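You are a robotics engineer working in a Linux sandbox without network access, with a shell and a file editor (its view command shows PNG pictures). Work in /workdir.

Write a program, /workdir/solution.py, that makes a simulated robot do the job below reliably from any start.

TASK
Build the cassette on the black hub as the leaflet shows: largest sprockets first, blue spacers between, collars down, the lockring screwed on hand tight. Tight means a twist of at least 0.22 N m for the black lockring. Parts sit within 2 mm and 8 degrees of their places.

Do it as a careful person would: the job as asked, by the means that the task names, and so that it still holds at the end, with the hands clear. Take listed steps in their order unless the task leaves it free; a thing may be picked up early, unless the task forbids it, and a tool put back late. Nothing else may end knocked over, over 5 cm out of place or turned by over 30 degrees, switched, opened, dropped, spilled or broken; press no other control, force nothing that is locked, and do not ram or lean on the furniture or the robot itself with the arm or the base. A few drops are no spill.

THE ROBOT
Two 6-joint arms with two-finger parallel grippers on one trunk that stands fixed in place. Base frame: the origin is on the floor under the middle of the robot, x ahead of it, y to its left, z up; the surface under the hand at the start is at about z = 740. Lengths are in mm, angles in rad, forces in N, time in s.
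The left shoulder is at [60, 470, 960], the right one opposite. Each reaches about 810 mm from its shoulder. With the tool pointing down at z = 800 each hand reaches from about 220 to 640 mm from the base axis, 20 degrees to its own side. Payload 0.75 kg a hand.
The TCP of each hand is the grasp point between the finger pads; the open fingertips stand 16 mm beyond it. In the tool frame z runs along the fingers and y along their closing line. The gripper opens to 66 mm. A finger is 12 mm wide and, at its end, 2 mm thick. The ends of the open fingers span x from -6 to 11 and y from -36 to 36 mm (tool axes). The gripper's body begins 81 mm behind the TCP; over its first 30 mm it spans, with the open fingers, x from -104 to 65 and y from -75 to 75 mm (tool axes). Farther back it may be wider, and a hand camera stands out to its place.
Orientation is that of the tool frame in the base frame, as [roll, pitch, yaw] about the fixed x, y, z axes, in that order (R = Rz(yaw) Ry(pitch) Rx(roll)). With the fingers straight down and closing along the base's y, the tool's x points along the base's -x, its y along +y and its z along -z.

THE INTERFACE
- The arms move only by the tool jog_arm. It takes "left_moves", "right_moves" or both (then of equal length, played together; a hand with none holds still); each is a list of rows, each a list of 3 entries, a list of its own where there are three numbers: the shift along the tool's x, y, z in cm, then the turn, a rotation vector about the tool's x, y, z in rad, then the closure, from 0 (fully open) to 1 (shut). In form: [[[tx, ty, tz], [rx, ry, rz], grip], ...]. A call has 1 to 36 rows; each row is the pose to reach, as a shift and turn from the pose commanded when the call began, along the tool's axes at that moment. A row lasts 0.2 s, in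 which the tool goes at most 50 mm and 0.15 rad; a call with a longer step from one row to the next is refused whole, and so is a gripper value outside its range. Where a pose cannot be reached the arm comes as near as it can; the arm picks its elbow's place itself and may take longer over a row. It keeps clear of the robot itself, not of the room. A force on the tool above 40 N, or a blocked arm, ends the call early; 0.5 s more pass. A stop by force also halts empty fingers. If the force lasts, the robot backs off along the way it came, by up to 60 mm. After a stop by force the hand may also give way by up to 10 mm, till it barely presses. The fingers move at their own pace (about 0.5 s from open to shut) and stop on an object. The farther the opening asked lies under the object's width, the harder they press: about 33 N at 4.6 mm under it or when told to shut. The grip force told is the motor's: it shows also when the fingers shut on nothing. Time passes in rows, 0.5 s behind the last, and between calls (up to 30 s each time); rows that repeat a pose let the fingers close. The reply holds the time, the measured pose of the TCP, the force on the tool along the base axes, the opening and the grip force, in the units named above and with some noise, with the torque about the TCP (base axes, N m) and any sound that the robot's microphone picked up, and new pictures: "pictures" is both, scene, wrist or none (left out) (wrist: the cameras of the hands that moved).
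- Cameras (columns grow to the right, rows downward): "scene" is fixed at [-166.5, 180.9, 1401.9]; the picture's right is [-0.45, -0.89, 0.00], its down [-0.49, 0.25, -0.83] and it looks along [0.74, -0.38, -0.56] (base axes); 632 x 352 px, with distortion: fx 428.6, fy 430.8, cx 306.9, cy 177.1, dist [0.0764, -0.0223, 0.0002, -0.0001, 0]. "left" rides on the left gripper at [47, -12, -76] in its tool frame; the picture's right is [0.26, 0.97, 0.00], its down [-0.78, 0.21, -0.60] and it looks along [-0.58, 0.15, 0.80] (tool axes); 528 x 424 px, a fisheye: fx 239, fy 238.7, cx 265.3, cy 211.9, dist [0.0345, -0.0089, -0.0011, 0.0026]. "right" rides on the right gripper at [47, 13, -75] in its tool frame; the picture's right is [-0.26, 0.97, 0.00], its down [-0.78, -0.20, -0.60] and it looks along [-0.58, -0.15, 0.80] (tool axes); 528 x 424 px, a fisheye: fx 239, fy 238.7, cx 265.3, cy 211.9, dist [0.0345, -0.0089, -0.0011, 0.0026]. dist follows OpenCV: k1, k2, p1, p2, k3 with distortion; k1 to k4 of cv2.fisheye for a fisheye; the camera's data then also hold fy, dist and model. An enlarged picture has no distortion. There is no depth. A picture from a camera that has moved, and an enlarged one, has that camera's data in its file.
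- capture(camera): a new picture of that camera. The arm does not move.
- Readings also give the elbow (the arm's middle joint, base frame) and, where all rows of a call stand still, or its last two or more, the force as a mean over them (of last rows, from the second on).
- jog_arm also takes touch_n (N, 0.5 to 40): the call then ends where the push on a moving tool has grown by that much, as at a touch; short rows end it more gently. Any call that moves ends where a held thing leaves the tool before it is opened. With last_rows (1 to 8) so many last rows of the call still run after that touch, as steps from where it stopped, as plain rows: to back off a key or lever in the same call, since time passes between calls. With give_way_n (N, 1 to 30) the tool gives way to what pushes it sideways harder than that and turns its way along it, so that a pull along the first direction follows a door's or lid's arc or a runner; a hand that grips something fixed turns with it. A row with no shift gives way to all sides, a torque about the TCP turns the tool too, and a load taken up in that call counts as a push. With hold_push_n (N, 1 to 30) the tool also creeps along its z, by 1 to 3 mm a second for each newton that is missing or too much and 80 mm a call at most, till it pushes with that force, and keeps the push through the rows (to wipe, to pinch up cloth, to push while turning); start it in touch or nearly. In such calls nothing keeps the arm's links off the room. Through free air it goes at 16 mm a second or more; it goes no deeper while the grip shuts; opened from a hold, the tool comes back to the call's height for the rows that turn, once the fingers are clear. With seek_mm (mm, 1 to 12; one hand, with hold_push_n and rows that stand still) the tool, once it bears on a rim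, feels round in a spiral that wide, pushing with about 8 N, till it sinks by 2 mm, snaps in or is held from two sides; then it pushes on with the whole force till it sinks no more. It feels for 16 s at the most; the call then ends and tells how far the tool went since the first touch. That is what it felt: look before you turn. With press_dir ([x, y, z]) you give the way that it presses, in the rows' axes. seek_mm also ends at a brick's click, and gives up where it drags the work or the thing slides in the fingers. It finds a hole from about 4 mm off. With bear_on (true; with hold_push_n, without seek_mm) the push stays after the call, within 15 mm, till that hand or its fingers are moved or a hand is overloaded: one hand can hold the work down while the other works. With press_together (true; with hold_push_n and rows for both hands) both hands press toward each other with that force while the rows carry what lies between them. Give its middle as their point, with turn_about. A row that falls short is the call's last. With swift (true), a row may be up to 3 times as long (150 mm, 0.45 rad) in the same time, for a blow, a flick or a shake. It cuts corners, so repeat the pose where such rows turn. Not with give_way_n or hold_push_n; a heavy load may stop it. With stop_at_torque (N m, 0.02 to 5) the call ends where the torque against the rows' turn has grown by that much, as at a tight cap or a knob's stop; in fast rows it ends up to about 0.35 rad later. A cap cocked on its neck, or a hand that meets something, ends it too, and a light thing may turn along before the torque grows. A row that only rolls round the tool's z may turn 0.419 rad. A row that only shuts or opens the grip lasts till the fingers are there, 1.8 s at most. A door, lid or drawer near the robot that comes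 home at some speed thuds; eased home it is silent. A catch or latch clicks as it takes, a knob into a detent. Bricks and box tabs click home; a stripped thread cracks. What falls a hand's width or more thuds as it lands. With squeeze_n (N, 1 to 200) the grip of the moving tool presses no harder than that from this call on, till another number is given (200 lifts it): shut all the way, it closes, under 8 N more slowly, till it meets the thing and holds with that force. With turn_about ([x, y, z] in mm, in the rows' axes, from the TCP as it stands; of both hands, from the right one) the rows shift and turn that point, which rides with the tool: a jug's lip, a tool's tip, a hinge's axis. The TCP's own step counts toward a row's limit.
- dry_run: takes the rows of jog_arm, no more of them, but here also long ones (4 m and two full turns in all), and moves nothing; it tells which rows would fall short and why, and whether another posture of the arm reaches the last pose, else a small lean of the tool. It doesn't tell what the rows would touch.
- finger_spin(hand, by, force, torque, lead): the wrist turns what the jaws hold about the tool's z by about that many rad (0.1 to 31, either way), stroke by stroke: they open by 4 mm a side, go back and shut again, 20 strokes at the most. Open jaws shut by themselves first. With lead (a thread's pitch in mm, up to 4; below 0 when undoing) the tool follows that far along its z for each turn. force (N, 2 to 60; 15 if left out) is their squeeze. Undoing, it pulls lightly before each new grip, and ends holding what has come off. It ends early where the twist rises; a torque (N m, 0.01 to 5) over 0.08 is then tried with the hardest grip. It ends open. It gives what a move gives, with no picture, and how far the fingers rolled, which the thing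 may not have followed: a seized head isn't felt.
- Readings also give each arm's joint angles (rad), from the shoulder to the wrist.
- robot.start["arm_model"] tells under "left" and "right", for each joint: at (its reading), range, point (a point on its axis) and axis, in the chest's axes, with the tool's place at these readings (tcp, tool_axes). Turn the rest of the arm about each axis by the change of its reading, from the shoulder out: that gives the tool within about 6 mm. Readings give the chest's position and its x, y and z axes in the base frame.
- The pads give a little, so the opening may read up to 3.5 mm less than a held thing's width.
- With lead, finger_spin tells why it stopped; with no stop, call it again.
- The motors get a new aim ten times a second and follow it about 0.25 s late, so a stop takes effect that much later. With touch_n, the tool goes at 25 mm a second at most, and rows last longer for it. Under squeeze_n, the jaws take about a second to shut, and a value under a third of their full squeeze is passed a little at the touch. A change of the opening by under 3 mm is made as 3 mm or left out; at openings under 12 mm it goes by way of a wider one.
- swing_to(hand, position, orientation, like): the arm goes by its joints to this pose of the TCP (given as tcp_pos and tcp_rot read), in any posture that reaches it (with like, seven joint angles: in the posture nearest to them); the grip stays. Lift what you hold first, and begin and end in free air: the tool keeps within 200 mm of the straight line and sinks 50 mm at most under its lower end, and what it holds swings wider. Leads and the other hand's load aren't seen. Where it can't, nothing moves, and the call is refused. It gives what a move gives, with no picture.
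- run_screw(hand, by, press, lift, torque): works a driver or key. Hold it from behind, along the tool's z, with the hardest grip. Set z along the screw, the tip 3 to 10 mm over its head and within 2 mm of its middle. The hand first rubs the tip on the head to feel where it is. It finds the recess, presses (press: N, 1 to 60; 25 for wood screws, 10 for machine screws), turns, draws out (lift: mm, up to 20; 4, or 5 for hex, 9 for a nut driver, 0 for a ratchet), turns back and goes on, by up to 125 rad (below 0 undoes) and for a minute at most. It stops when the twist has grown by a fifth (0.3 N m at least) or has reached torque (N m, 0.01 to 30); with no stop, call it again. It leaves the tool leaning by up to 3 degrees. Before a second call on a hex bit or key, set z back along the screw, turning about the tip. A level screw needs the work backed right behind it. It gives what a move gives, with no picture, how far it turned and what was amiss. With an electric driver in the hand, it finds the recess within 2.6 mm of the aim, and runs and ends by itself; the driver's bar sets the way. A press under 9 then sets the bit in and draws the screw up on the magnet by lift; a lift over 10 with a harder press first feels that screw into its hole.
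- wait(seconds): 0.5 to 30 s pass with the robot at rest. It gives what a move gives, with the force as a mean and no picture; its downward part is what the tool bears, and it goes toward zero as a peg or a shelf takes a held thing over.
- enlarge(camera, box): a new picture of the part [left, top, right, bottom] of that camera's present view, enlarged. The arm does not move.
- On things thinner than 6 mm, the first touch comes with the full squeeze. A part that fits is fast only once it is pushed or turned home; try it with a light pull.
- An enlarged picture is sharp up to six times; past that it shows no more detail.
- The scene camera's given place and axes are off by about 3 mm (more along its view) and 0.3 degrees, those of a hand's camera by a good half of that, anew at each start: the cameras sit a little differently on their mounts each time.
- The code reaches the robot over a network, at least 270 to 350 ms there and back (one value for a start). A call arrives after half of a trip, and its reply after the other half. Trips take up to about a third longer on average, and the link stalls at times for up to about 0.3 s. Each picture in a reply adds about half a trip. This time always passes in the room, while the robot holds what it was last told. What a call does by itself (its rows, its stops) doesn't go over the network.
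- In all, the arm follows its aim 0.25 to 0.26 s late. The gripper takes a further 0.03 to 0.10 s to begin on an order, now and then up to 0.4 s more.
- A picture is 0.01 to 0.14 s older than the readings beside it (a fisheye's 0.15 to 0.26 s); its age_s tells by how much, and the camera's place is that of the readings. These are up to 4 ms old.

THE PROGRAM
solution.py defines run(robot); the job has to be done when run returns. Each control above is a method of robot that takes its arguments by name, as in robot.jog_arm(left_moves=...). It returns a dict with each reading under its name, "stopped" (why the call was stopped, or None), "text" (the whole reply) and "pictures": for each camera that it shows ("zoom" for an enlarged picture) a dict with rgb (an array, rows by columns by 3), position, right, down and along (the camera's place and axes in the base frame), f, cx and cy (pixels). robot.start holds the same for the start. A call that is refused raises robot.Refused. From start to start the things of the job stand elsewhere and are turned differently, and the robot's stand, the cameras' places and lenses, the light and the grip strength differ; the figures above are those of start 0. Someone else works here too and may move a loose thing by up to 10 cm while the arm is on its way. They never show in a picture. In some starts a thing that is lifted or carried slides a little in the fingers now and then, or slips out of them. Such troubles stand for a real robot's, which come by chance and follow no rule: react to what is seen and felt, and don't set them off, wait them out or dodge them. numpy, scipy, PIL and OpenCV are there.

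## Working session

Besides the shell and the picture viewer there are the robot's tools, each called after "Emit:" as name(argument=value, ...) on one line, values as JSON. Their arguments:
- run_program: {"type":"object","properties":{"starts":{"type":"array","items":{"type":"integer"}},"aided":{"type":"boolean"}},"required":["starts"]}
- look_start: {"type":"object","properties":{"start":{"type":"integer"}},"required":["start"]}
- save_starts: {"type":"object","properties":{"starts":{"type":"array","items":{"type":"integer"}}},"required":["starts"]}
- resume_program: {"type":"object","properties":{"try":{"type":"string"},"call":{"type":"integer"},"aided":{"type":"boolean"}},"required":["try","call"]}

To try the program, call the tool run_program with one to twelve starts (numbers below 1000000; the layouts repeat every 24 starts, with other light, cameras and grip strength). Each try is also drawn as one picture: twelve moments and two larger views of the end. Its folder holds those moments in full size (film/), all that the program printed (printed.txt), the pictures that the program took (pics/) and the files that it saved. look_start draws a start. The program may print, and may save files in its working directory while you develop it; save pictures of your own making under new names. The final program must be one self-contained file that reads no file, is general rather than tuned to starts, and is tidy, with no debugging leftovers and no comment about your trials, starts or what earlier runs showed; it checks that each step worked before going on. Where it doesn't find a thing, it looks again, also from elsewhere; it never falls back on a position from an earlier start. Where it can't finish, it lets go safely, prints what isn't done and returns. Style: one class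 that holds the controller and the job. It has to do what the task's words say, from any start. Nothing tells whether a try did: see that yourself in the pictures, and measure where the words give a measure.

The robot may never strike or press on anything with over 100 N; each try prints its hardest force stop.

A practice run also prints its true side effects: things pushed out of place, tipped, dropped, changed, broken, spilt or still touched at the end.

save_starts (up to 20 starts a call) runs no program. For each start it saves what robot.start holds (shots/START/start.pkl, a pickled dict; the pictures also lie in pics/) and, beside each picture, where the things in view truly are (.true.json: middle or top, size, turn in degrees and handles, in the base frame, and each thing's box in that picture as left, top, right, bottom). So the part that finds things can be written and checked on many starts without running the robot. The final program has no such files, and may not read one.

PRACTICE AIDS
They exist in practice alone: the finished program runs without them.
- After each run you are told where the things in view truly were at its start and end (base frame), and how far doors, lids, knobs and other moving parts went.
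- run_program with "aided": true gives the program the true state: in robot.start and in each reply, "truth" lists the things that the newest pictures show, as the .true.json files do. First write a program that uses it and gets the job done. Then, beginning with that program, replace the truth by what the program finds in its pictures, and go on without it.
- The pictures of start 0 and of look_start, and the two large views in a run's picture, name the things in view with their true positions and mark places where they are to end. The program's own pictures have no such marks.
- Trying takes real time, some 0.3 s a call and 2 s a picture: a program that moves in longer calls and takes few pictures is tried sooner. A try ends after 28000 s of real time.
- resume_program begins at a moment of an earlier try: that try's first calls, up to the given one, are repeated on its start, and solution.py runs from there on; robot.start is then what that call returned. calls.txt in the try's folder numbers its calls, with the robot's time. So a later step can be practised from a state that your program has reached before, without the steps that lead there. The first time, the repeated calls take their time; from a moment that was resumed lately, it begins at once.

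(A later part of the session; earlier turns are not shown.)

```bash
cd /workdir && wc -l src/*.py && cat src/m_job.py
```

```text
    20 src/a_head.py
   198 src/b_geom.py
    95 src/c_cam.py
   124 src/d_bench.py
   250 src/e_parts.py
   125 src/e_shape.py
   107 src/f_fit.py
    85 src/g_spot.py
   394 src/m_job.py
   649 src/n_job.py
    53 src/z_dev.py
    42 src/zz_cone.py
    40 src/zz_far.py
    27 src/zz_flat.py
    31 src/zz_probe.py
  2240 total


# ---------------------------------------------------------------- the robot and the job

# How far each joint hangs from its aim at rest, and how far it trails while it moves.
SAG = np.array([0.0, 0.175, 0.11, 0.0, 0.0, 0.0]) * DEG
FRICTION = np.array([0.13, 0.145, 0.09, 0.2, 0.25, 0.2]) * DEG
# Within its friction a joint creeps toward its aim, with these time constants (s).
CREEP = np.array([4.0, 35.0, 6.0, 4.0, 4.0, 4.0])
SHOULDER = np.array([0, 0.1, 0, 0, 0, 0]) * DEG
GOOD_FIT = 0.25  # the share of an outline that a picture has to confirm
STROKE = 55  # degrees that the hand turns to either side when it screws
TIGHT = 0.42  # N m at the wrist at which screwing stops
TIGHT_ENOUGH = 0.29  # N m at the wrist, whose own friction is part of it, for a grip that slips sooner
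POOR_GRASP = 0.004  # the score under which a part may be drawn to a better place
BEAR_DOWN = 8.0  # how much lower the soft arm aims to press on a part that it draws
MEETING_POINT = np.array([340.0, -20.0, 930.0])  # where a part changes hands


class CassetteJob:
    """Holds the robot, what is known about the bench and the arms, and the steps of the job.

    A step that goes wrong raises InterruptedError and is tried again; RuntimeError ends the job."""

    def __init__(self, robot):
        self.robot = robot
        self.reply = robot.start
        self.errors = {hand: ERROR_MEAN.copy() for hand in SIDE}
        self.places = {}
        self.parts = cassette_parts()
        self.hub = None
        self.random = np.random.default_rng(0)
        self.arms = {}
        for hand in SIDE:
            q = read_joints(hand, robot.start)
            mount = inverse(forward(hand, q)) @ picture_pose(robot.start["pictures"][hand])
            self.arms[hand] = Record(q=q, aim=q, offset=np.zeros(6), closure=0.0, mount=mount, lens=None,
                                     load=None, held=None, holding=None)

    # ------------------------------------------------------------ moving

    def note(self, reply):
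        self.reply = reply
        for hand, arm in self.arms.items():
            arm.q = read_joints(hand, reply)
        return reply

    def tool(self, hand):
        return true_tool(hand, self.arms[hand].q, self.errors[hand])

    def joints(self, hand, T):
        q = true_joints(hand, T, self.errors[hand])
        if joint_margin(q) < 0.03:
            raise InterruptedError(f"a pose is out of the {hand} arm's reach")
        return q

    def opening(self, hand):
        return self.reply[hand + "_opening"]

    def lag_scale(self, hand, q, extra=1.0):
        """Friction and sag at the shoulder and the elbow grow with the weight that they bear."""
        load = self.arms[hand].load
        torques = weight_torques(hand, q, extra * load.mass if load else 0.0)
        return np.r_[1.0, np.maximum(torques, 1.0), 1.0, 1.0, 1.0]

    def resting_aim(self, hand, q):
        return q - SAG * self.lag_scale(hand, q, 1.6) - self.arms[hand].offset

    def leading_aim(self, hand, q, speed):
        """The aim at which the joints pass q at this speed."""
        band = FRICTION * self.lag_scale(hand, q)
        return self.resting_aim(hand, q) + np.clip(CREEP * speed, -band, band)

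    def fix_aim(self, hand, aim):
        """Gives the arm an absolute aim, so that later relative rows start from a known one."""
        T, self.arms[hand].aim = forward(hand, aim), aim
        self.note(self.robot.swing_to(hand=hand, position=T[:3, 3].tolist(), like=np.insert(aim, 2, 0).tolist(),
                                      orientation=Rotation.from_matrix(T[:3, :3]).as_euler("xyz").tolist()))

    def play(self, hand, aims, **options):
        """Sends the arm through these joint aims, with more put between those too far apart for one row.  A stop
        is a trouble, except where the arm is called blocked by nothing while its joints are at their aim."""
        arm = self.arms[hand]
        fine = [aim for a, b in zip([arm.aim] + aims, aims) for aim in in_rows(hand, a, b)]
        for k in range(0, len(fine), 24):
            steps = [inverse(forward(hand, arm.aim)) @ forward(hand, aim) for aim in fine[k:k + 24]]
            rows = [[(step[:3, 3] / 10).tolist(), rotvec(step).tolist(), arm.closure] for step in steps]
            reply = self.note(self.robot.jog_arm(**{hand + "_moves": rows}, **options))
            arm.aim = fine[k:k + 24][-1]
            trouble = reply["stopped"] or next((key for key in reply if "out of reach" in key), None)
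            arrived = np.abs(arm.q - arm.aim).max() < 1.5 * DEG
            if trouble:
                self.fix_aim(hand, self.resting_aim(hand, arm.q))
            self.check_loads()
            if trouble and not ("was blocked;" in trouble and arrived):
                raise InterruptedError(trouble)

    def check_loads(self):
        for hand, arm in self.arms.items():
            part = arm.load
            if part and not arm.holding[0] < self.opening(hand) < arm.holding[1]:
                arm.load, part.state = None, "lost"
                part.pose = blend(part.pose, self.tool(hand) @ arm.held, 0.3)
                raise InterruptedError(f"the {part.name} left the fingers")
            if part:
                part.pose = self.tool(hand) @ arm.held

    def follow(self, hand, path, rest=True):
        """Makes the joints themselves run through path, a pose a row."""
        arm = self.arms[hand]
        speeds = np.diff([arm.q] + path, axis=0) / 0.2
        aims = [self.leading_aim(hand, q, speed) for q, speed in zip([arm.q] + path, [speeds[0], *speeds])]
        self.play(hand, aims + ([aims[-1], self.resting_aim(hand, path[-1])] if rest else []))

    def swing(self, hand, q):
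        """Goes to q along a straight line of the joints, starting and ending gently."""
        start = self.arms[hand].q
        poses = [forward(hand, start + (q - start) * share) for share in np.linspace(0, 1, 9)]
        steps = [inverse(a) @ b for a, b in zip(poses, poses[1:])]
        longest = max(max(np.linalg.norm(s[:3, 3]) / 36, np.linalg.norm(rotvec(s)) / 0.125) for s in steps)
        count = int(max(8 * longest, np.abs(q - start).max() / 0.14)) + 1
        shares = np.cumsum(np.r_[0.3, 0.7, np.ones(count - 1), 0.6, 0.25, 0.08])
        self.follow(hand, [start + (q - start) * share / shares[-1] for share in shares])

    def glide(self, hand, goal, step, rest=True):
        """Takes the tool straight to goal, by so many mm a row."""
        start = self.tool(hand)
        off = inverse(start) @ goal
        count = int(max(np.linalg.norm(off[:3, 3]), 200 * np.linalg.norm(rotvec(off))) / step) + 1
        self.follow(hand, [self.joints(hand, blend(start, goal, (k + 1) / count)) for k in range(count)], rest)

    def creep(self, hand, goal):
        """One step of feedback on the joint readings toward the joints goal; it learns where the joints hang."""
        arm = self.arms[hand]
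        before, band = arm.q, FRICTION * self.lag_scale(hand, goal)
        miss = goal - before
        limit = band * np.where(np.abs(miss) > 0.2 * DEG, 0.95, 0.7)
        lead = np.clip(miss * (CREEP - 1) / 3, -limit, limit)
        self.play(hand, [self.resting_aim(hand, goal) + lead])
        arm.offset += np.r_[1, 0, 1, 1, 1, 1] * 0.15 * np.clip((arm.q - before) * CREEP - miss - lead, -band, band)

    def settle(self, hand, goal, point, sideways, heights, lift=0.0, tries=12):
        """Creeps till this point of the tool is within sideways mm of where the pose goal puts it, and within
        heights above that.  With lift, the shoulder alone keeps the tool so many mm higher."""
        q, aim = self.joints(hand, goal), carry(goal, point)
        rise = carry(true_tool(hand, q - SHOULDER, self.errors[hand]), point) - aim
        for k in range(tries):
            miss = carry(self.tool(hand), point) - aim
            across = np.linalg.norm(miss - rise * miss[2] / rise[2])
            if across < sideways + 0.025 * k and heights[0] < miss[2] < heights[1]:
                break
            self.creep(hand, q - SHOULDER * lift / rise[2])
        say('    settled', k, across, miss[2])  # dev

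    def rest(self, hand):
        self.play(hand, [self.resting_aim(hand, self.arms[hand].q)] * 2)

    def grip(self, hand, width, squeeze=200, down_to=None):
        """Opens or shuts the fingers while the arm rests where it is, or bears down to a pose; returns the opening."""
        arm = self.arms[hand]
        arm.closure = float(np.clip(1 - width / OPEN_WIDTH, 0, 1))
        aim = (self.resting_aim(hand, arm.q) if down_to is None else
               self.leading_aim(hand, self.joints(hand, down_to), 10 * SHOULDER))
        self.play(hand, [aim] * 3, squeeze_n=squeeze)
        return self.opening(hand)

    def spread(self, hand):
        """Opens the fingers in small steps till they press on a bore; returns the opening."""
        for width in range(12, 37, 3):
            if self.grip(hand, width) < width - 4:
                break
        return self.opening(hand)

    # ------------------------------------------------------------ keeping clear of things

    def body(self, hand, q):
        """Balls that cover the arm at the joints q, with its load."""
        arm = self.arms[hand]
        balls = arm_balls(hand, q, self.errors[hand], self.opening(hand))
        if not arm.load:
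            return balls
        return np.vstack([balls, part_balls(arm.load, true_tool(hand, q, self.errors[hand]) @ arm.held)])

    def things(self, but=None, hub=True):
        """What stands on the bench: the slabs, the parts, and the hub with what is on it.  Where the part to be
        left out is hard to get at, the margins around them shrink by its slack."""
        column = ((10, 20), (40, 28), (75, 26), (120, 35)) if hub else ((120, 35),)
        balls = [[[*carry(self.hub, (0, 0, -depth)), radius] for depth, radius in column]]
        balls += [part_balls(part, part.pose) for part in self.parts if part is not but
                  and (part.state in ("home", "found") or part.state == "fitted" and hub)]
        balls, boxes, slack = np.vstack(balls), bench_boxes(self.places, self.parts), but.slack if but else 0
        balls[:, 3] -= slack
        boxes[len(KEEP_OUT):, 5:] -= slack
        return Record(balls=balls, boxes=boxes, front=leaflet_front(self.places, self.parts) + slack)

    def obstacles(self, hand):
        return beside(self.things(), self.body(OTHER[hand], self.arms[OTHER[hand]].q))

    def route(self, hand, goal):
        """The stops of a short, low and near way to the joints goal that keeps clear of things."""
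        others, start = self.obstacles(hand), self.arms[hand].q
        ends = [clearance(self.body(hand, q), others) - 3 for q in (start, goal)]

        def shortfall(stops, limit):
            path = [a + (b - a) * share for a, b in zip(stops, stops[1:])
                    for share in np.linspace(0, 1, 4 + int(np.abs(b - a).max() / 0.05))]
            lack = 0.0
            for q in self.random.permutation(path):
                wanted = min(20, ends[0] + 50 * np.abs(q - start).max(), ends[1] + 50 * np.abs(q - goal).max())
                lack = max(lack, wanted - clearance(self.body(hand, q), others))
                if lack > limit:
                    break
            return lack

        def clear_of(q, up, back):
            return np.clip(q + np.r_[0, -(up + back) / 550, back / 350, 0, 0, 0], *(JOINT_RANGE + (0.1, -0.1)).T)

        def effort(stops):
            held = self.arms[hand].held[:3, 3] if self.arms[hand].load else np.zeros(3)
            far, _, high = np.max([carry(forward(hand, a + (b - a) * share), held) for a, b in zip(stops, stops[1:])
                                   for share in np.linspace(0, 1, 5)], 0)
            return far / 50 + high / 100 + (0.3 + np.abs(np.diff(stops, axis=0) * (3, 3, 2, 1, 1, 1)).max(1)).sum()

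        middle, park = (start + goal) / 2, self.park_joints(hand)
        vias = [[clear_of(q, up, back) for q in via] for up in (20, 50, 90, 130, 170, 230) for back in (0, 80, 180)
                for via in ([goal], [start], [middle], [start, goal], [start, middle, goal])]
        vias += [[], [park], [clear_of(start, 80, 0), park, clear_of(goal, 80, 0)]]
        ways = sorted(([start] + via + [goal] for via in vias), key=effort)
        best, least = ways[0], np.inf
        for stops in ways:
            lack = shortfall(stops, least)
            if lack < least:
                best, least = stops, lack
            if lack <= 0:
                break
        if least > 0: say('  route lacks', hand, least, len(best), np.array(ends))  # dev
        return best[1:]

    def travel(self, hand, goal):
        self.arms[hand].offset = np.zeros(6)
        if np.abs(goal - self.arms[hand].q).max() > 0.03:
            for q in self.route(hand, goal):
                self.swing(hand, q)

    @staticmethod
    def park_joints(hand):
        return joints_for(hand, shift(300, -420 * SIDE[hand], 1080) @ POINT_DOWN)

    def park(self, hand):
        self.travel(hand, self.park_joints(hand))

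    def ease(self, hand, T, others, opening):
        """Up to 1, how comfortably the arm holds the tool at T; below 0 if it cannot."""
        q = true_joints(hand, T, self.errors[hand])
        if joint_margin(q) < 0.15:
            return -1.0
        room = clearance(np.delete(arm_balls(hand, q, self.errors[hand], opening), FINGER_TIPS, 0), others)
        margin = min(joint_margin(q), JOINT_RANGE[1, 1] - q[1])
        comfort = min(margin / 0.7, np.interp(room, (-23, -8, 0, 15), (-1, 0, 0.03, 1)))
        return comfort * (1 - 0.05 * np.abs(q[3::2]).sum())

    # ------------------------------------------------------------ looking

    def look(self, hand):
        arm = self.arms[hand]
        arm.lens = make_view(self.robot.capture(camera=hand)["pictures"][hand], hand, arm.q)
        return self.placed(arm.lens)

    def placed(self, view):
        view.T = true_camera(view, self.errors[view.hand])
        mask_fingers(view, [finger for hand in SIDE for finger in finger_corners(self.tool(hand), self.opening(hand))])
        return view

    def zoom(self, hand, point, radius):
        """An enlarged picture of the ball of this radius about point."""
        arm = self.arms[hand]
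        T = self.tool(hand) @ nudged(arm.mount, self.errors[hand][14:20])
        sight = unit(point - T[:3, 3])
        across = unit(np.cross(sight, T[:3, 1]))
        ring = level(np.arange(8) * np.pi / 4)[:, :2] @ [across, np.cross(sight, across)]
        pixels = project(arm.lens, point + radius * ring, T)
        size = np.array(arm.lens.rgb.shape[1::-1])
        box = np.r_[np.clip(pixels.min(0), 0, size - 40), np.clip(pixels.max(0), 40, size)]
        picture = self.robot.enlarge(camera=hand, box=[int(round(v)) for v in box])["pictures"]["zoom"]
        return self.placed(make_view(picture, hand, arm.q, arm.lens.balance))

    def camera_joints(self, hand, point, sight, distance, above, step):
        """All joints that put the camera so far from point along sight, with point above the picture's middle."""
        sight = unit(sight)
        across = unit(np.cross(sight, (0.3, 0.2, 0.1)))
        eye = pose(np.c_[across, np.cross(sight, across), sight], point - distance * sight)
        to_tool = turn((-above, 0, 0)) @ inverse(self.arms[hand].mount)
        options = [true_joints(hand, eye @ turn_z(a * DEG) @ to_tool, self.errors[hand]) for a in range(0, 360, step)]
        return [q for q in options if joint_margin(q) > 0.12 and abs(q[3]) < 2]

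    def viewpoint(self, hand, point, sights, distance):
        """Joints at which the camera looks at point along one of these sights, the earlier ones preferred."""
        others, now, options = self.obstacles(hand), self.arms[hand].q, []
        for k, sight in enumerate(sights):
            for q in self.camera_joints(hand, point, sight, distance, 22 * DEG, 15):
                room = clearance(self.body(hand, q), others)
                if joint_margin(q) > 0.2 and room > 15:
                    options.append((q, min(joint_margin(q), 0.55) + min(room, 35) / 100 - 0.3 * k / len(sights)
                                    - 0.06 * np.abs(q - now).max()))
        return max(options, key=second, default=(None, 0))[0]

    def aim_camera(self, hand, point, sights, distance):
        q = self.viewpoint(hand, point, sights, distance)
        if q is None:
            raise InterruptedError(f"the {hand} camera has no room to look")
        self.travel(hand, q)

    @staticmethod
    def slant_sights(hand, point, lean, first=0):
        out = outward(hand, point)
        return [lean * level(out + (first + a) * DEG) - UP for a in (0, 30, -30, 60, -60, 100, -100)]

    # ------------------------------------------------------------ finding the things on the bench

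    def overview(self, names):
        """Looks over the bench, from one place after another, till one picture shows these slabs."""
        for x, y, z in ((350, -140, 1080), (400, -60, 1120), (330, -220, 1100), (300, -100, 1150)):
            self.swing("right", self.joints("right", shift(x, y, z) @ POINT_DOWN))
            view = self.look("right")
            places = find_slabs([view])
            if all(name in places for name in names):
                return view, places
        raise InterruptedError("the boards and the hub's foot are not all to be seen")

    def survey(self):
        """Finds the board, the holder and the hub's foot, and calibrates each arm on them."""
        self.swing("left", self.park_joints("left"))
        view, self.places = self.overview(SLABS)
        views = [view]
        adjust_bench(views, self.places, self.errors, (12, 8, 5, 3))
        for hand, name in (("right", "board"), ("left", "holder")):
            point = np.r_[(self.places["foot"][:2] + self.places[name][:2]) / 2, TABLE_Z]
            out = level(outward(hand, point))
            side = np.cross(UP, out) * SIDE[hand]
            for lean, sideways, distance, roll in ((0.3, 0, 340, 0), (0.5, 0.5, 340, 1.3), (1.1, 0, 340, 0.2),
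                                                   (0.5, -0.5, 340, -1.3), (0.15, 0, 300, -2.2)):
                options = self.camera_joints(hand, point, lean * out + sideways * side - UP, distance, 18 * DEG, 6)
                if options:
                    self.swing(hand, min(options, key=lambda q: abs(q[5] - roll) + 0.4 * abs(q[3])))
                    views.append(self.look(hand))
                    align_view(views[-1], self.places)
                    counts = adjust_bench(views, self.places, self.errors, (8, 4, 2.5))
            self.swing(hand, self.park_joints(hand))
            say('survey', hand, [tuple(c.values()) for c in counts])  # dev
            own = [count for view, count in zip(views, counts) if view.hand == hand]
            if sum(count[name] >= 15 and count["foot"] >= 8 for count in own) < 3:
                raise InterruptedError(f"the pictures of the {name} do not agree")
        for name in ("board", "holder"):
            self.put_slab(name, self.places[name])

    def put_slab(self, name, place):
        self.places[name] = place
        for part in self.parts:
            if part.slab == name and part.state == "home":
                part.pose = slab_pose(place) @ part.home

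    def find_slab(self, name):
        """Looks for a slab that is no longer where it was."""
        for hand in SIDE:
            self.park(hand)
        view, places = self.overview([name])
        old = self.places[name]
        place = np.r_[places[name][:2], old[2] + wrap(places[name][2] - old[2], np.pi)]
        self.put_slab(name, fit_slab(view, name, place))
        say('slab', name, self.places[name] - old)  # dev

    def find_hub(self):
        """Measures the top of the freehub and the direction of its ribs."""
        self.hub = slab_pose(self.places["foot"]) @ shift(0, 0, HUB_HEIGHT)
        top = self.hub[:3, 3]
        rounds, ribs = hub_outlines()
        for first in (0, 40, -40):
            self.aim_camera("right", top, self.slant_sights("right", top, 0.75, first), 150)
            view = self.zoom("right", top - 10 * UP, 36)
            T = match(view, rounds, deeper(view, self.hub, np.arange(-9, 9.1, 1.5)), 10)
            T = match(view, ribs, [T @ turn_z(k * DEG) for k in range(-20, 20, 2)], 0.4)
            T, share = refine([view], np.vstack([rounds, ribs]), T, [2, 2, 2, 0, 0, 0.05])
            say('hub', T[:3, 3], (inverse(self.hub) @ T)[:3, 3], rotvec(inverse(self.hub) @ T) / DEG, share)  # dev
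            if share > 0.45:
                self.hub = T
                return
        raise InterruptedError("the freehub is not to be seen over its foot")

    def see_hub(self, view, covers):
        """The hub's pose as this view shows it behind these covers and the parts on it, and how well it fits."""
        view.covers = covers + [part_cover(part, part.pose) for part in self.parts if part.state == "fitted"][-3:]
        outline = np.vstack(hub_outlines())
        T = match(view, outline, deeper(view, self.hub, np.arange(-6, 6.1, 2)), 9)
        return refine([view], outline, T, [2, 2, 2, 0.001, 0.001, 0.001])
```

```bash
cd /workdir && sed -n 1,330p src/n_job.py
```

```text
    # ------------------------------------------------------------ searching for a part

    def look_from(self, point, sights, distance):
        """The hand whose camera can look at point along one of its sights, and its joints; the other hand parks."""
        for hand in sorted(SIDE, key=lambda hand: np.linalg.norm(point - shoulder(hand))):
            self.park(OTHER[hand])
            q = self.viewpoint(hand, point, sights(hand), distance)
            if q is not None:
                return hand, q
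        return None, None

    def sightings(self, part):
        """Views and poses that may show the part: on the hub and all over the bench, each place from three sides."""
        last, top = part.pose[:3, 3], self.hub[:3, 3]
        cells = [np.array([x, y, TABLE_Z + 5.0]) for x, y in product((-70, 0, 70), repeat=2)]
        stations = [(*last[:2], 0)] + list(product((300, 470, 640), range(-540, 301, 200), [0]))
        areas = [([top - 20 * UP], 190)] + [([station + cell for cell in cells], 270) for station in stations]
        visits = [(np.linalg.norm((np.mean(points, 0) - last)[:2]) + 70 * k, points, distance, lean, first)
                  for points, distance in areas for k, (lean, first) in enumerate(((0.3, 0), (0.7, -70), (0.7, 70)))]
        for _, points, distance, lean, first in sorted(visits, key=lambda visit: visit[0]):
            middle = np.mean(points, 0)
            hand, q = self.look_from(middle, lambda hand: self.slant_sights(hand, middle, lean, first)
                                     + self.slant_sights(hand, middle, lean + 0.4), distance)
            for point in sorted(points, key=lambda point: np.linalg.norm(point - last)) if hand else []:
                self.park(OTHER[hand])
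                self.travel(hand, q)
                view = self.zoom(hand, point + 15 * UP, part.radius + 50)
                for other in self.parts:
                    if other is not part and other.state in ("home", "found"):
                        mask_part(view, other)
                T, share = spot(view, part, point, 45)
                say('  spot', point, T[:3, 3], T[:3, 2], share)  # dev
                keep(view, 'spot', part, T if share > 0.2 else None)  # dev
                if share > GOOD_FIT - 0.04:
                    yield view, T

    def confirm(self, part, first_view, T):
        """The part's pose in a nearer picture from another side, or None if that does not show it."""
        centre, normal = T[:3, 3], T[:3, 2]
        before = unit(centre - first_view.T[:3, 3])
        sights = [unit(lean * level(a * DEG) - UP) for lean in (0.3, 0.65, 1.1) for a in range(0, 360, 30)]
        sights = sorted((sight for sight in sights if sight @ before < 0.93 and abs(sight @ normal) > 0.45),
                        key=lambda sight: abs(abs(sight @ normal) - 0.85) + 0.5 * sight[2])
        hand, q = self.look_from(centre, lambda hand: sights, 180)
        if hand is None:
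            return T
        self.travel(hand, q)
        view = self.zoom(hand, centre, part.radius + 16)
        plate = T @ shift(0, 0, front_plate(part, (view.T[:3, 3] - centre) @ normal)[1])
        T, share = max((close_in(view, part, guess) for guess in (plate, mirrored(first_view, plate))), key=second)
        say('  confirm', T[:3, 3], T[:3, 2], share)  # dev
        keep(view, 'confirm', part, T)  # dev
        return T if share > GOOD_FIT + 0.05 else None

    def search(self, part):
        """Finds a part that was dropped or moved."""
        for view, rough in self.sightings(part):
            T = self.confirm(part, view, rough)
            if T is None:
                continue
            part.state, part.pose = "found", T
            on_hub = inverse(self.hub) @ T
            if (np.linalg.norm(on_hub[:2, 3]) < 4 and on_hub[2, 2] > 0.995
                    and on_hub[2, 3] - part.height / 2 < max(-3, part.bottom + 2)):
                self.count_as_fitted(part, 40 * DEG * round(np.arctan2(on_hub[1, 0], on_hub[0, 0]) / (40 * DEG)))
            return
        raise RuntimeError(f"the {part.name} is nowhere to be seen")

    # ------------------------------------------------------------ picking a part up

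    def best_heading(self, part, T):
        """The turn about the hub, in steps of one spline, that suits the grasp T best, with its ease."""
        others, opening = self.things(part, hub=False), 10 if part.hand == "left" else 2 * part.radius
        turns = [(a, self.ease(part.hand, self.hub @ shift(0, 0, -5) @ turn_z(a) @ T, others, opening))
                 for a in np.arange(0, 360, 40 if part.teeth else 10) * DEG]
        above = shift(0, 0, self.hover_gap(part) + 12 + part.height / 2)
        return max(((a, ease) for a, ease in turns if ease > 0 and joint_margin(
            true_joints(part.hand, self.hub @ above @ turn_z(a) @ T, self.errors[part.hand])) > 0.08),
            key=second, default=(0.0, -1.0))

    def best_grasp(self, part, where, hand, grasps, others, least=0.0):
        """The grasp that suits the hand best, both with the part at where and at the hub, and its score."""
        best, detour = None, 0.1 if hand == part.hand else 0.2
        for grasp in grasps:
            T, own = where @ grasp.T, grasp.own and hand == part.hand
            worth = grasp.worth * 0.3 ** sum(alike(T, U, 25) for U in part.tried)
            if worth * (1.2 if own else detour) <= least:
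                continue
            here = self.ease(hand, T, others, grasp.spread)
            if worth * here * (1.2 if own else detour) <= least:
                continue
            tips = finger_points(T @ pose(p=2.2 * grasp.press * unit(grasp.back)), (grasp.width, grasp.spread))
            here = min(here, self.ease(hand, T @ pose(p=grasp.back), others, grasp.spread),
                       clearance(tips, others) / 2.5)
            score = worth * here * detour
            if own and worth * here * 1.2 > least:
                grasp.at_hub = grasp.at_hub or self.best_heading(part, grasp.T)[1]
                score = max(score, worth * (min(here, grasp.at_hub) + 0.2 * here * grasp.at_hub))
            if score > least:
                best, least = grasp, score
                grasp.here = here  # dev
        return best, least

    def look_close(self, part, hand, grasp):
        """Measures the part from beside the place where the fingers start toward it.  False if it is not there."""
        opening = grasp.spread or 36
        self.grip(hand, opening)
        ready, others = part.pose @ grasp.T @ pose(p=grasp.back), self.obstacles(hand)
        poses = [ready, ready @ shift(15, 0, -15)]
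        if grasp.kind == "face":
            poses = [ready @ shift(0, SIDE[hand] * y, -back) for y in (90, -110, 60, -80) for back in (0, 30)]
        eases = [min(0.4, *(self.ease(hand, U, others, opening) for U in (T, blend(T, ready, 0.5))),
                     *(clearance(finger_points(blend(T, ready, share), [opening]), others) / 25
                       for share in (0, 0.3, 0.6))) - 0.03 * k for k, T in enumerate(poses)]
        for k in np.argsort(eases)[::-1][:2]:
            if eases[k] < -0.2 and grasp.kind == "face":
                break
            self.travel(hand, self.joints(hand, poses[k]))
            view = self.zoom(hand, part.pose[:3, 3], part.radius + 12)
            guesses = [part.pose]
            if part.state == "held":
                held = self.arms[OTHER[hand]].held
                guesses += [part.pose @ inverse(held) @ pivoted(held, a * DEG) for a in range(-45, 46, 10)]
            guesses = [T for guess in guesses for T in deeper(view, guess, (0, -5, 5, -10, 10))]
            tilt = 0.05 if part.state != "home" else 0.002 if part.slab == "board" else 0.01
            found, share = either_side(view, part, *find_part(view, part, guesses, 13, 20, [2, 2, 2, tilt, tilt]))
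            say('  close', (inverse(part.pose) @ found)[:3, 3], rotvec(inverse(part.pose) @ found) / DEG, share)  # dev
            keep(view, 'close', part, found)  # dev
            if share > GOOD_FIT:
                if part.state == "home":
                    self.put_slab(part.slab, self.places[part.slab] + np.r_[(found - part.pose)[:2, 3], 0])
                if part.state == "held":
                    self.arms[OTHER[hand]].held = inverse(self.tool(OTHER[hand])) @ found
                part.pose = found
                return True
        return False

    def reach(self, hand, goal, grasp):
        """Moves the tool to goal along the grasp's way in."""
        tips = (0, 0, FINGER_END)
        self.glide(hand, goal @ pose(p=grasp.back), 12)
        self.glide(hand, goal @ pose(p=(3 + grasp.press) * unit(grasp.back)), 4)
        if grasp.press:
            self.settle(hand, goal, tips, 0.7, (3, 7), 5)
        self.settle(hand, goal, tips, 0.7, (-2, 2) if grasp.kind == "face" else (-0.6, 0.6))

    def take(self, part, hand, planned, others):
        """Moves the open fingers onto the part, near the pose planned, and shuts them."""
        near = [grasp for grasp in part.grasps if alike(part.pose @ grasp.T, planned, 25)]
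        arm, grasp = self.arms[hand], self.best_grasp(part, part.pose, hand, near, others)[0]
        if grasp is None:
            raise InterruptedError(f"there is no room to grip the {part.name} as planned")
        say('  take', hand, grasp.kind, grasp.own, grasp.press, grasp.worth, grasp.here, grasp.at_hub)  # dev
        goal = part.pose @ grasp.T
        part.tried.append(goal)
        if abs(self.opening(hand) - grasp.spread) > 3:
            self.grip(hand, grasp.spread)
        self.reach(hand, goal, grasp)
        down_to = goal if grasp.press else None
        opening = self.spread(hand) if grasp.kind == "bore" else self.grip(hand, 0, down_to=down_to)
        say('  gripped', opening, self.reply[hand + '_gripper_force'], (inverse(goal) @ self.tool(hand))[:3, 3], self.reply[hand + '_ft_force'])  # dev
        if not (5 if grasp.kind == "bore" else 0.6 * grasp.width - 0.8) < opening < grasp.width + 4:
            self.let_go(hand, grasp.spread, grasp.back)
            raise InterruptedError(f"the fingers missed the {part.name}")
        arm.load, arm.held = part, inverse(self.tool(hand)) @ part.pose
        arm.holding = {"rim": (opening - 3, np.inf), "bore": (0, opening + 3)}.get(grasp.kind, (0.25, np.inf))
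        part.state, part.holder, part.grasp, part.tries, part.slack = "held", hand, grasp, 0, 0
        if grasp.own and hand == part.hand:
            part.tried = []

    def let_go(self, hand, opening, back):
        self.arms[hand].load = None
        self.grip(hand, opening)
        self.glide(hand, self.tool(hand) @ pose(p=back), 4)

    def best_hand(self, part, where, grasps, least=0.0):
        """The hand and the grasp that suit the part best where it rests, and their score."""
        best = None, None
        for hand in (part.hand, OTHER[part.hand]):
            grasp, least = self.best_grasp(part, where, hand, grasps, self.things(part), least)
            best = (hand, grasp) if grasp else best
        return *best, least

    def drag_steps(self, part, least):
        """Free shifts of the part to where its grasp scores over least or, if that is little, toward an arm."""
        others, steps = self.things(part), []
        allowed = overlap(part, part.pose, others) + 6
        for way, length in product(level(np.arange(0, 360, 20) * DEG), (25, 50, 80)):
            path = [pose(p=share * length * way) @ part.pose for share in np.linspace(0, 1, 7)]
            if all(overlap(part, T, others) < allowed for T in path):
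                score = min(self.best_hand(part, levelled(path[-1]), part.grasps[::5], least)[2], 5 * POOR_GRASP)
                before, after = (min(np.linalg.norm(T[:3, 3] - shoulder(hand)) for hand in SIDE) for T in path[::6])
                if score > least or least < POOR_GRASP / 4 and before - after > 10:
                    steps.append((length * way, score * (1 - length / 300) + 1e-6 * (before - after)))
        return [step for step, _ in sorted(steps, key=second, reverse=True)]

    def plan_drag(self, part, least):
        """The hand, the hook and the part's shift for the best of these shifts that an arm can make."""
        others = self.things(part)

        def score(hand, hook, step, floor=0.0):
            pull = pose(p=step + hook.play * unit(step))
            return self.best_grasp(part, pull @ part.pose, hand, [hook], others, floor)[1]

        options = [(score(hand, hook, np.zeros(3)), hand, hook) for hand in SIDE for hook in hooks(part, hand)]
        options = sorted((option for option in options if option[0] > 0), key=lambda option: -option[0])[:150]
        for step in self.drag_steps(part, least):
            best, most = None, 0.0
            for at_start, hand, hook in options:
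                if at_start > most and all(score(hand, hook, share * step, most) > most for share in (1, 0.33, 0.67)):
                    best = hand, hook, step
                    most = min(score(hand, hook, share * step) for share in (1, 0, 0.33, 0.67))
            if best:
                return best
        return None

    def drag(self, part, hand, hook, step):
        """Draws the part over the bench with the shut fingers."""
        say('  drag', hand, hook.play, hook.worth, (part.pose @ hook.T)[:3, 2], (part.pose @ hook.T)[:3, 0], step)  # dev
        self.park(OTHER[hand])
        planned = part.pose
        seen, part.state = self.look_close(part, hand, hook), "lost"
        if seen:
            goal = pose(p=(part.pose - planned)[:3, 3]) @ planned @ hook.T
            self.grip(hand, 0)
            self.reach(hand, goal, hook)
            self.glide(hand, pose(p=-BEAR_DOWN * UP) @ goal, 2, rest=False)
            self.glide(hand, pose(p=step + hook.play * unit(step) - BEAR_DOWN * UP) @ goal, 3)
            say('  dragged', (self.tool(hand) - pose(p=step) @ goal)[:3, 3], self.reply[hand + '_ft_force'])  # dev
            part.pose = pose(p=step) @ part.pose
            self.lift(hand, 30)

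    def fetch(self, part):
        """Picks the part up from where it rests."""
        part.tries += 1
        for looked_again in (False, True):
            hand, grasp, score = self.best_hand(part, part.pose, part.grasps)
            awkward = grasp is None or score < POOR_GRASP and grasp.kind != "bore" and part.tries % 3
            plan = awkward and part.state == "found" and self.plan_drag(part, 2 * score)
            if plan:
                self.drag(part, *plan)
                raise InterruptedError(f"the {part.name} lay where it could not be gripped")
            if grasp is None:
                part.state, part.slack = "lost", min(part.slack + 3, 9)
                raise InterruptedError(f"there is no room to grip the {part.name}")
            say('  grasp', hand, grasp.kind, grasp.own, grasp.press, grasp.worth, grasp.here, grasp.at_hub, score * 100)  # dev
            planned = part.pose @ grasp.T
            part.tried.append(planned)
            self.park(OTHER[hand])
            seen = self.look_close(part, hand, grasp)
            part.tried.pop()
            if seen:
                break
            if looked_again or part.state == "found":
                part.state = "lost"
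                raise InterruptedError(f"the {part.name} is not in its place")
            self.find_slab(part.slab)
        rise, others = 30 if part.state == "home" and part.slab == "board" else 55, self.things(part)
        if part.state == "found":
            part.state = "lost"  # a grasp that fails may move it
        self.take(part, hand, planned, others)
        self.lift(hand, rise)

    def lift(self, hand, rise):
        """Raises the tool, and draws it in as far as the arm's reach asks."""
        inward = -level(outward(hand, self.tool(hand)[:3, 3]))
        goals = [pose(p=rise * UP + step * inward) @ self.tool(hand) for step in (0, 10, 25)]
        self.glide(hand, max(goals, key=lambda T: min(0.1, joint_margin(true_joints(hand, T, self.errors[hand])))), 6)

    # ------------------------------------------------------------ changing hands

    def can_slide(self, part):
        """Whether the part is held so that it can be slid on the hub."""
        tool = inverse(self.arms[part.holder].held)
        tips = carry(tool, [(x, 0, FINGER_END) for x in np.linspace(*FINGER_EDGES, 5)])
        bore_free = part.hand == "right" or np.linalg.norm(tips[:, :2], axis=1).min() > 19
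        return part.holder == part.hand and part.grasp.own and bore_free and self.best_heading(part, tool)[1] > 0

    def beside_hand(self, hand, q):
        return beside(self.things(), arm_balls(hand, q, self.errors[hand], self.opening(hand)))

    def hand_over(self, part):
        """Passes the part to the other hand, in the air between the arms."""
        giver, taker = part.holder, OTHER[part.holder]
        arm, given, things = self.arms[giver], part.grasp, self.things()
        grasps = [grasp for grasp in part.grasps if grasp.own and taker == part.hand or grasp.kind == "face"]
        plan, score = None, 0.0
        for R in Rotation.random(500, self.random).as_matrix():
            T = pose(R, MEETING_POINT) @ inverse(arm.held)
            if self.ease(giver, T, things, self.opening(giver)) > 0.55:
                q = self.joints(giver, T)
                grasp, score = self.best_grasp(part, T @ arm.held, taker, grasps, self.beside_hand(giver, q), score)
                plan, score = ((q, grasp), 1.1 * score) if grasp else (plan, score)
        if plan is None:
            raise InterruptedError(f"the {part.name} cannot change hands")
        q, grasp = plan
        say('  meeting', taker, grasp.kind, grasp.own, grasp.worth, grasp.here, grasp.at_hub, score, q / DEG)  # dev
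        self.park(taker)
        self.travel(giver, q)
        self.rest(giver)
        planned = part.pose @ grasp.T
        if not self.look_close(part, taker, grasp):
            raise InterruptedError(f"the {part.name} is not to be seen in the fingers")
        holding, arm.holding = arm.holding, (-np.inf, np.inf)  # the taker's grip may ease the giver's
        try:
            self.take(part, taker, planned, self.beside_hand(giver, arm.q))
        finally:
            arm.holding = holding
        self.let_go(giver, given.spread, given.back)
        self.park(giver)

    def put_down(self, part):
        """Lays the held part on a free place of the bench, as flat as the grasp allows."""
        hand, things, options = part.holder, self.things(), []
        tool = inverse(self.arms[hand].held)
        for R in Rotation.random(3000, self.random).as_matrix():
            height = part.radius * np.hypot(*R[2, :2]) + part.height / 2
            T = pose(R, (self.random.uniform(270, 420), self.random.uniform(-350, 250), TABLE_Z + height + 1))
            if (self.ease(hand, T @ tool, things, self.opening(hand)) > 0.4
                    and clearance(part_balls(part, shift(0, 0, 25) @ T) + (0, 0, 0, 15), things) > 0):
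                options.append((T @ tool, -height))
        if not options:
            raise RuntimeError(f"there is no room to put the {part.name} down")
        goal = max(options, key=second)[0]
        self.park(OTHER[hand])
        self.travel(hand, self.joints(hand, shift(0, 0, 25) @ goal))
        self.glide(hand, goal, 2)
        part.state = "lost"
        self.let_go(hand, part.grasp.spread, part.grasp.back)
```

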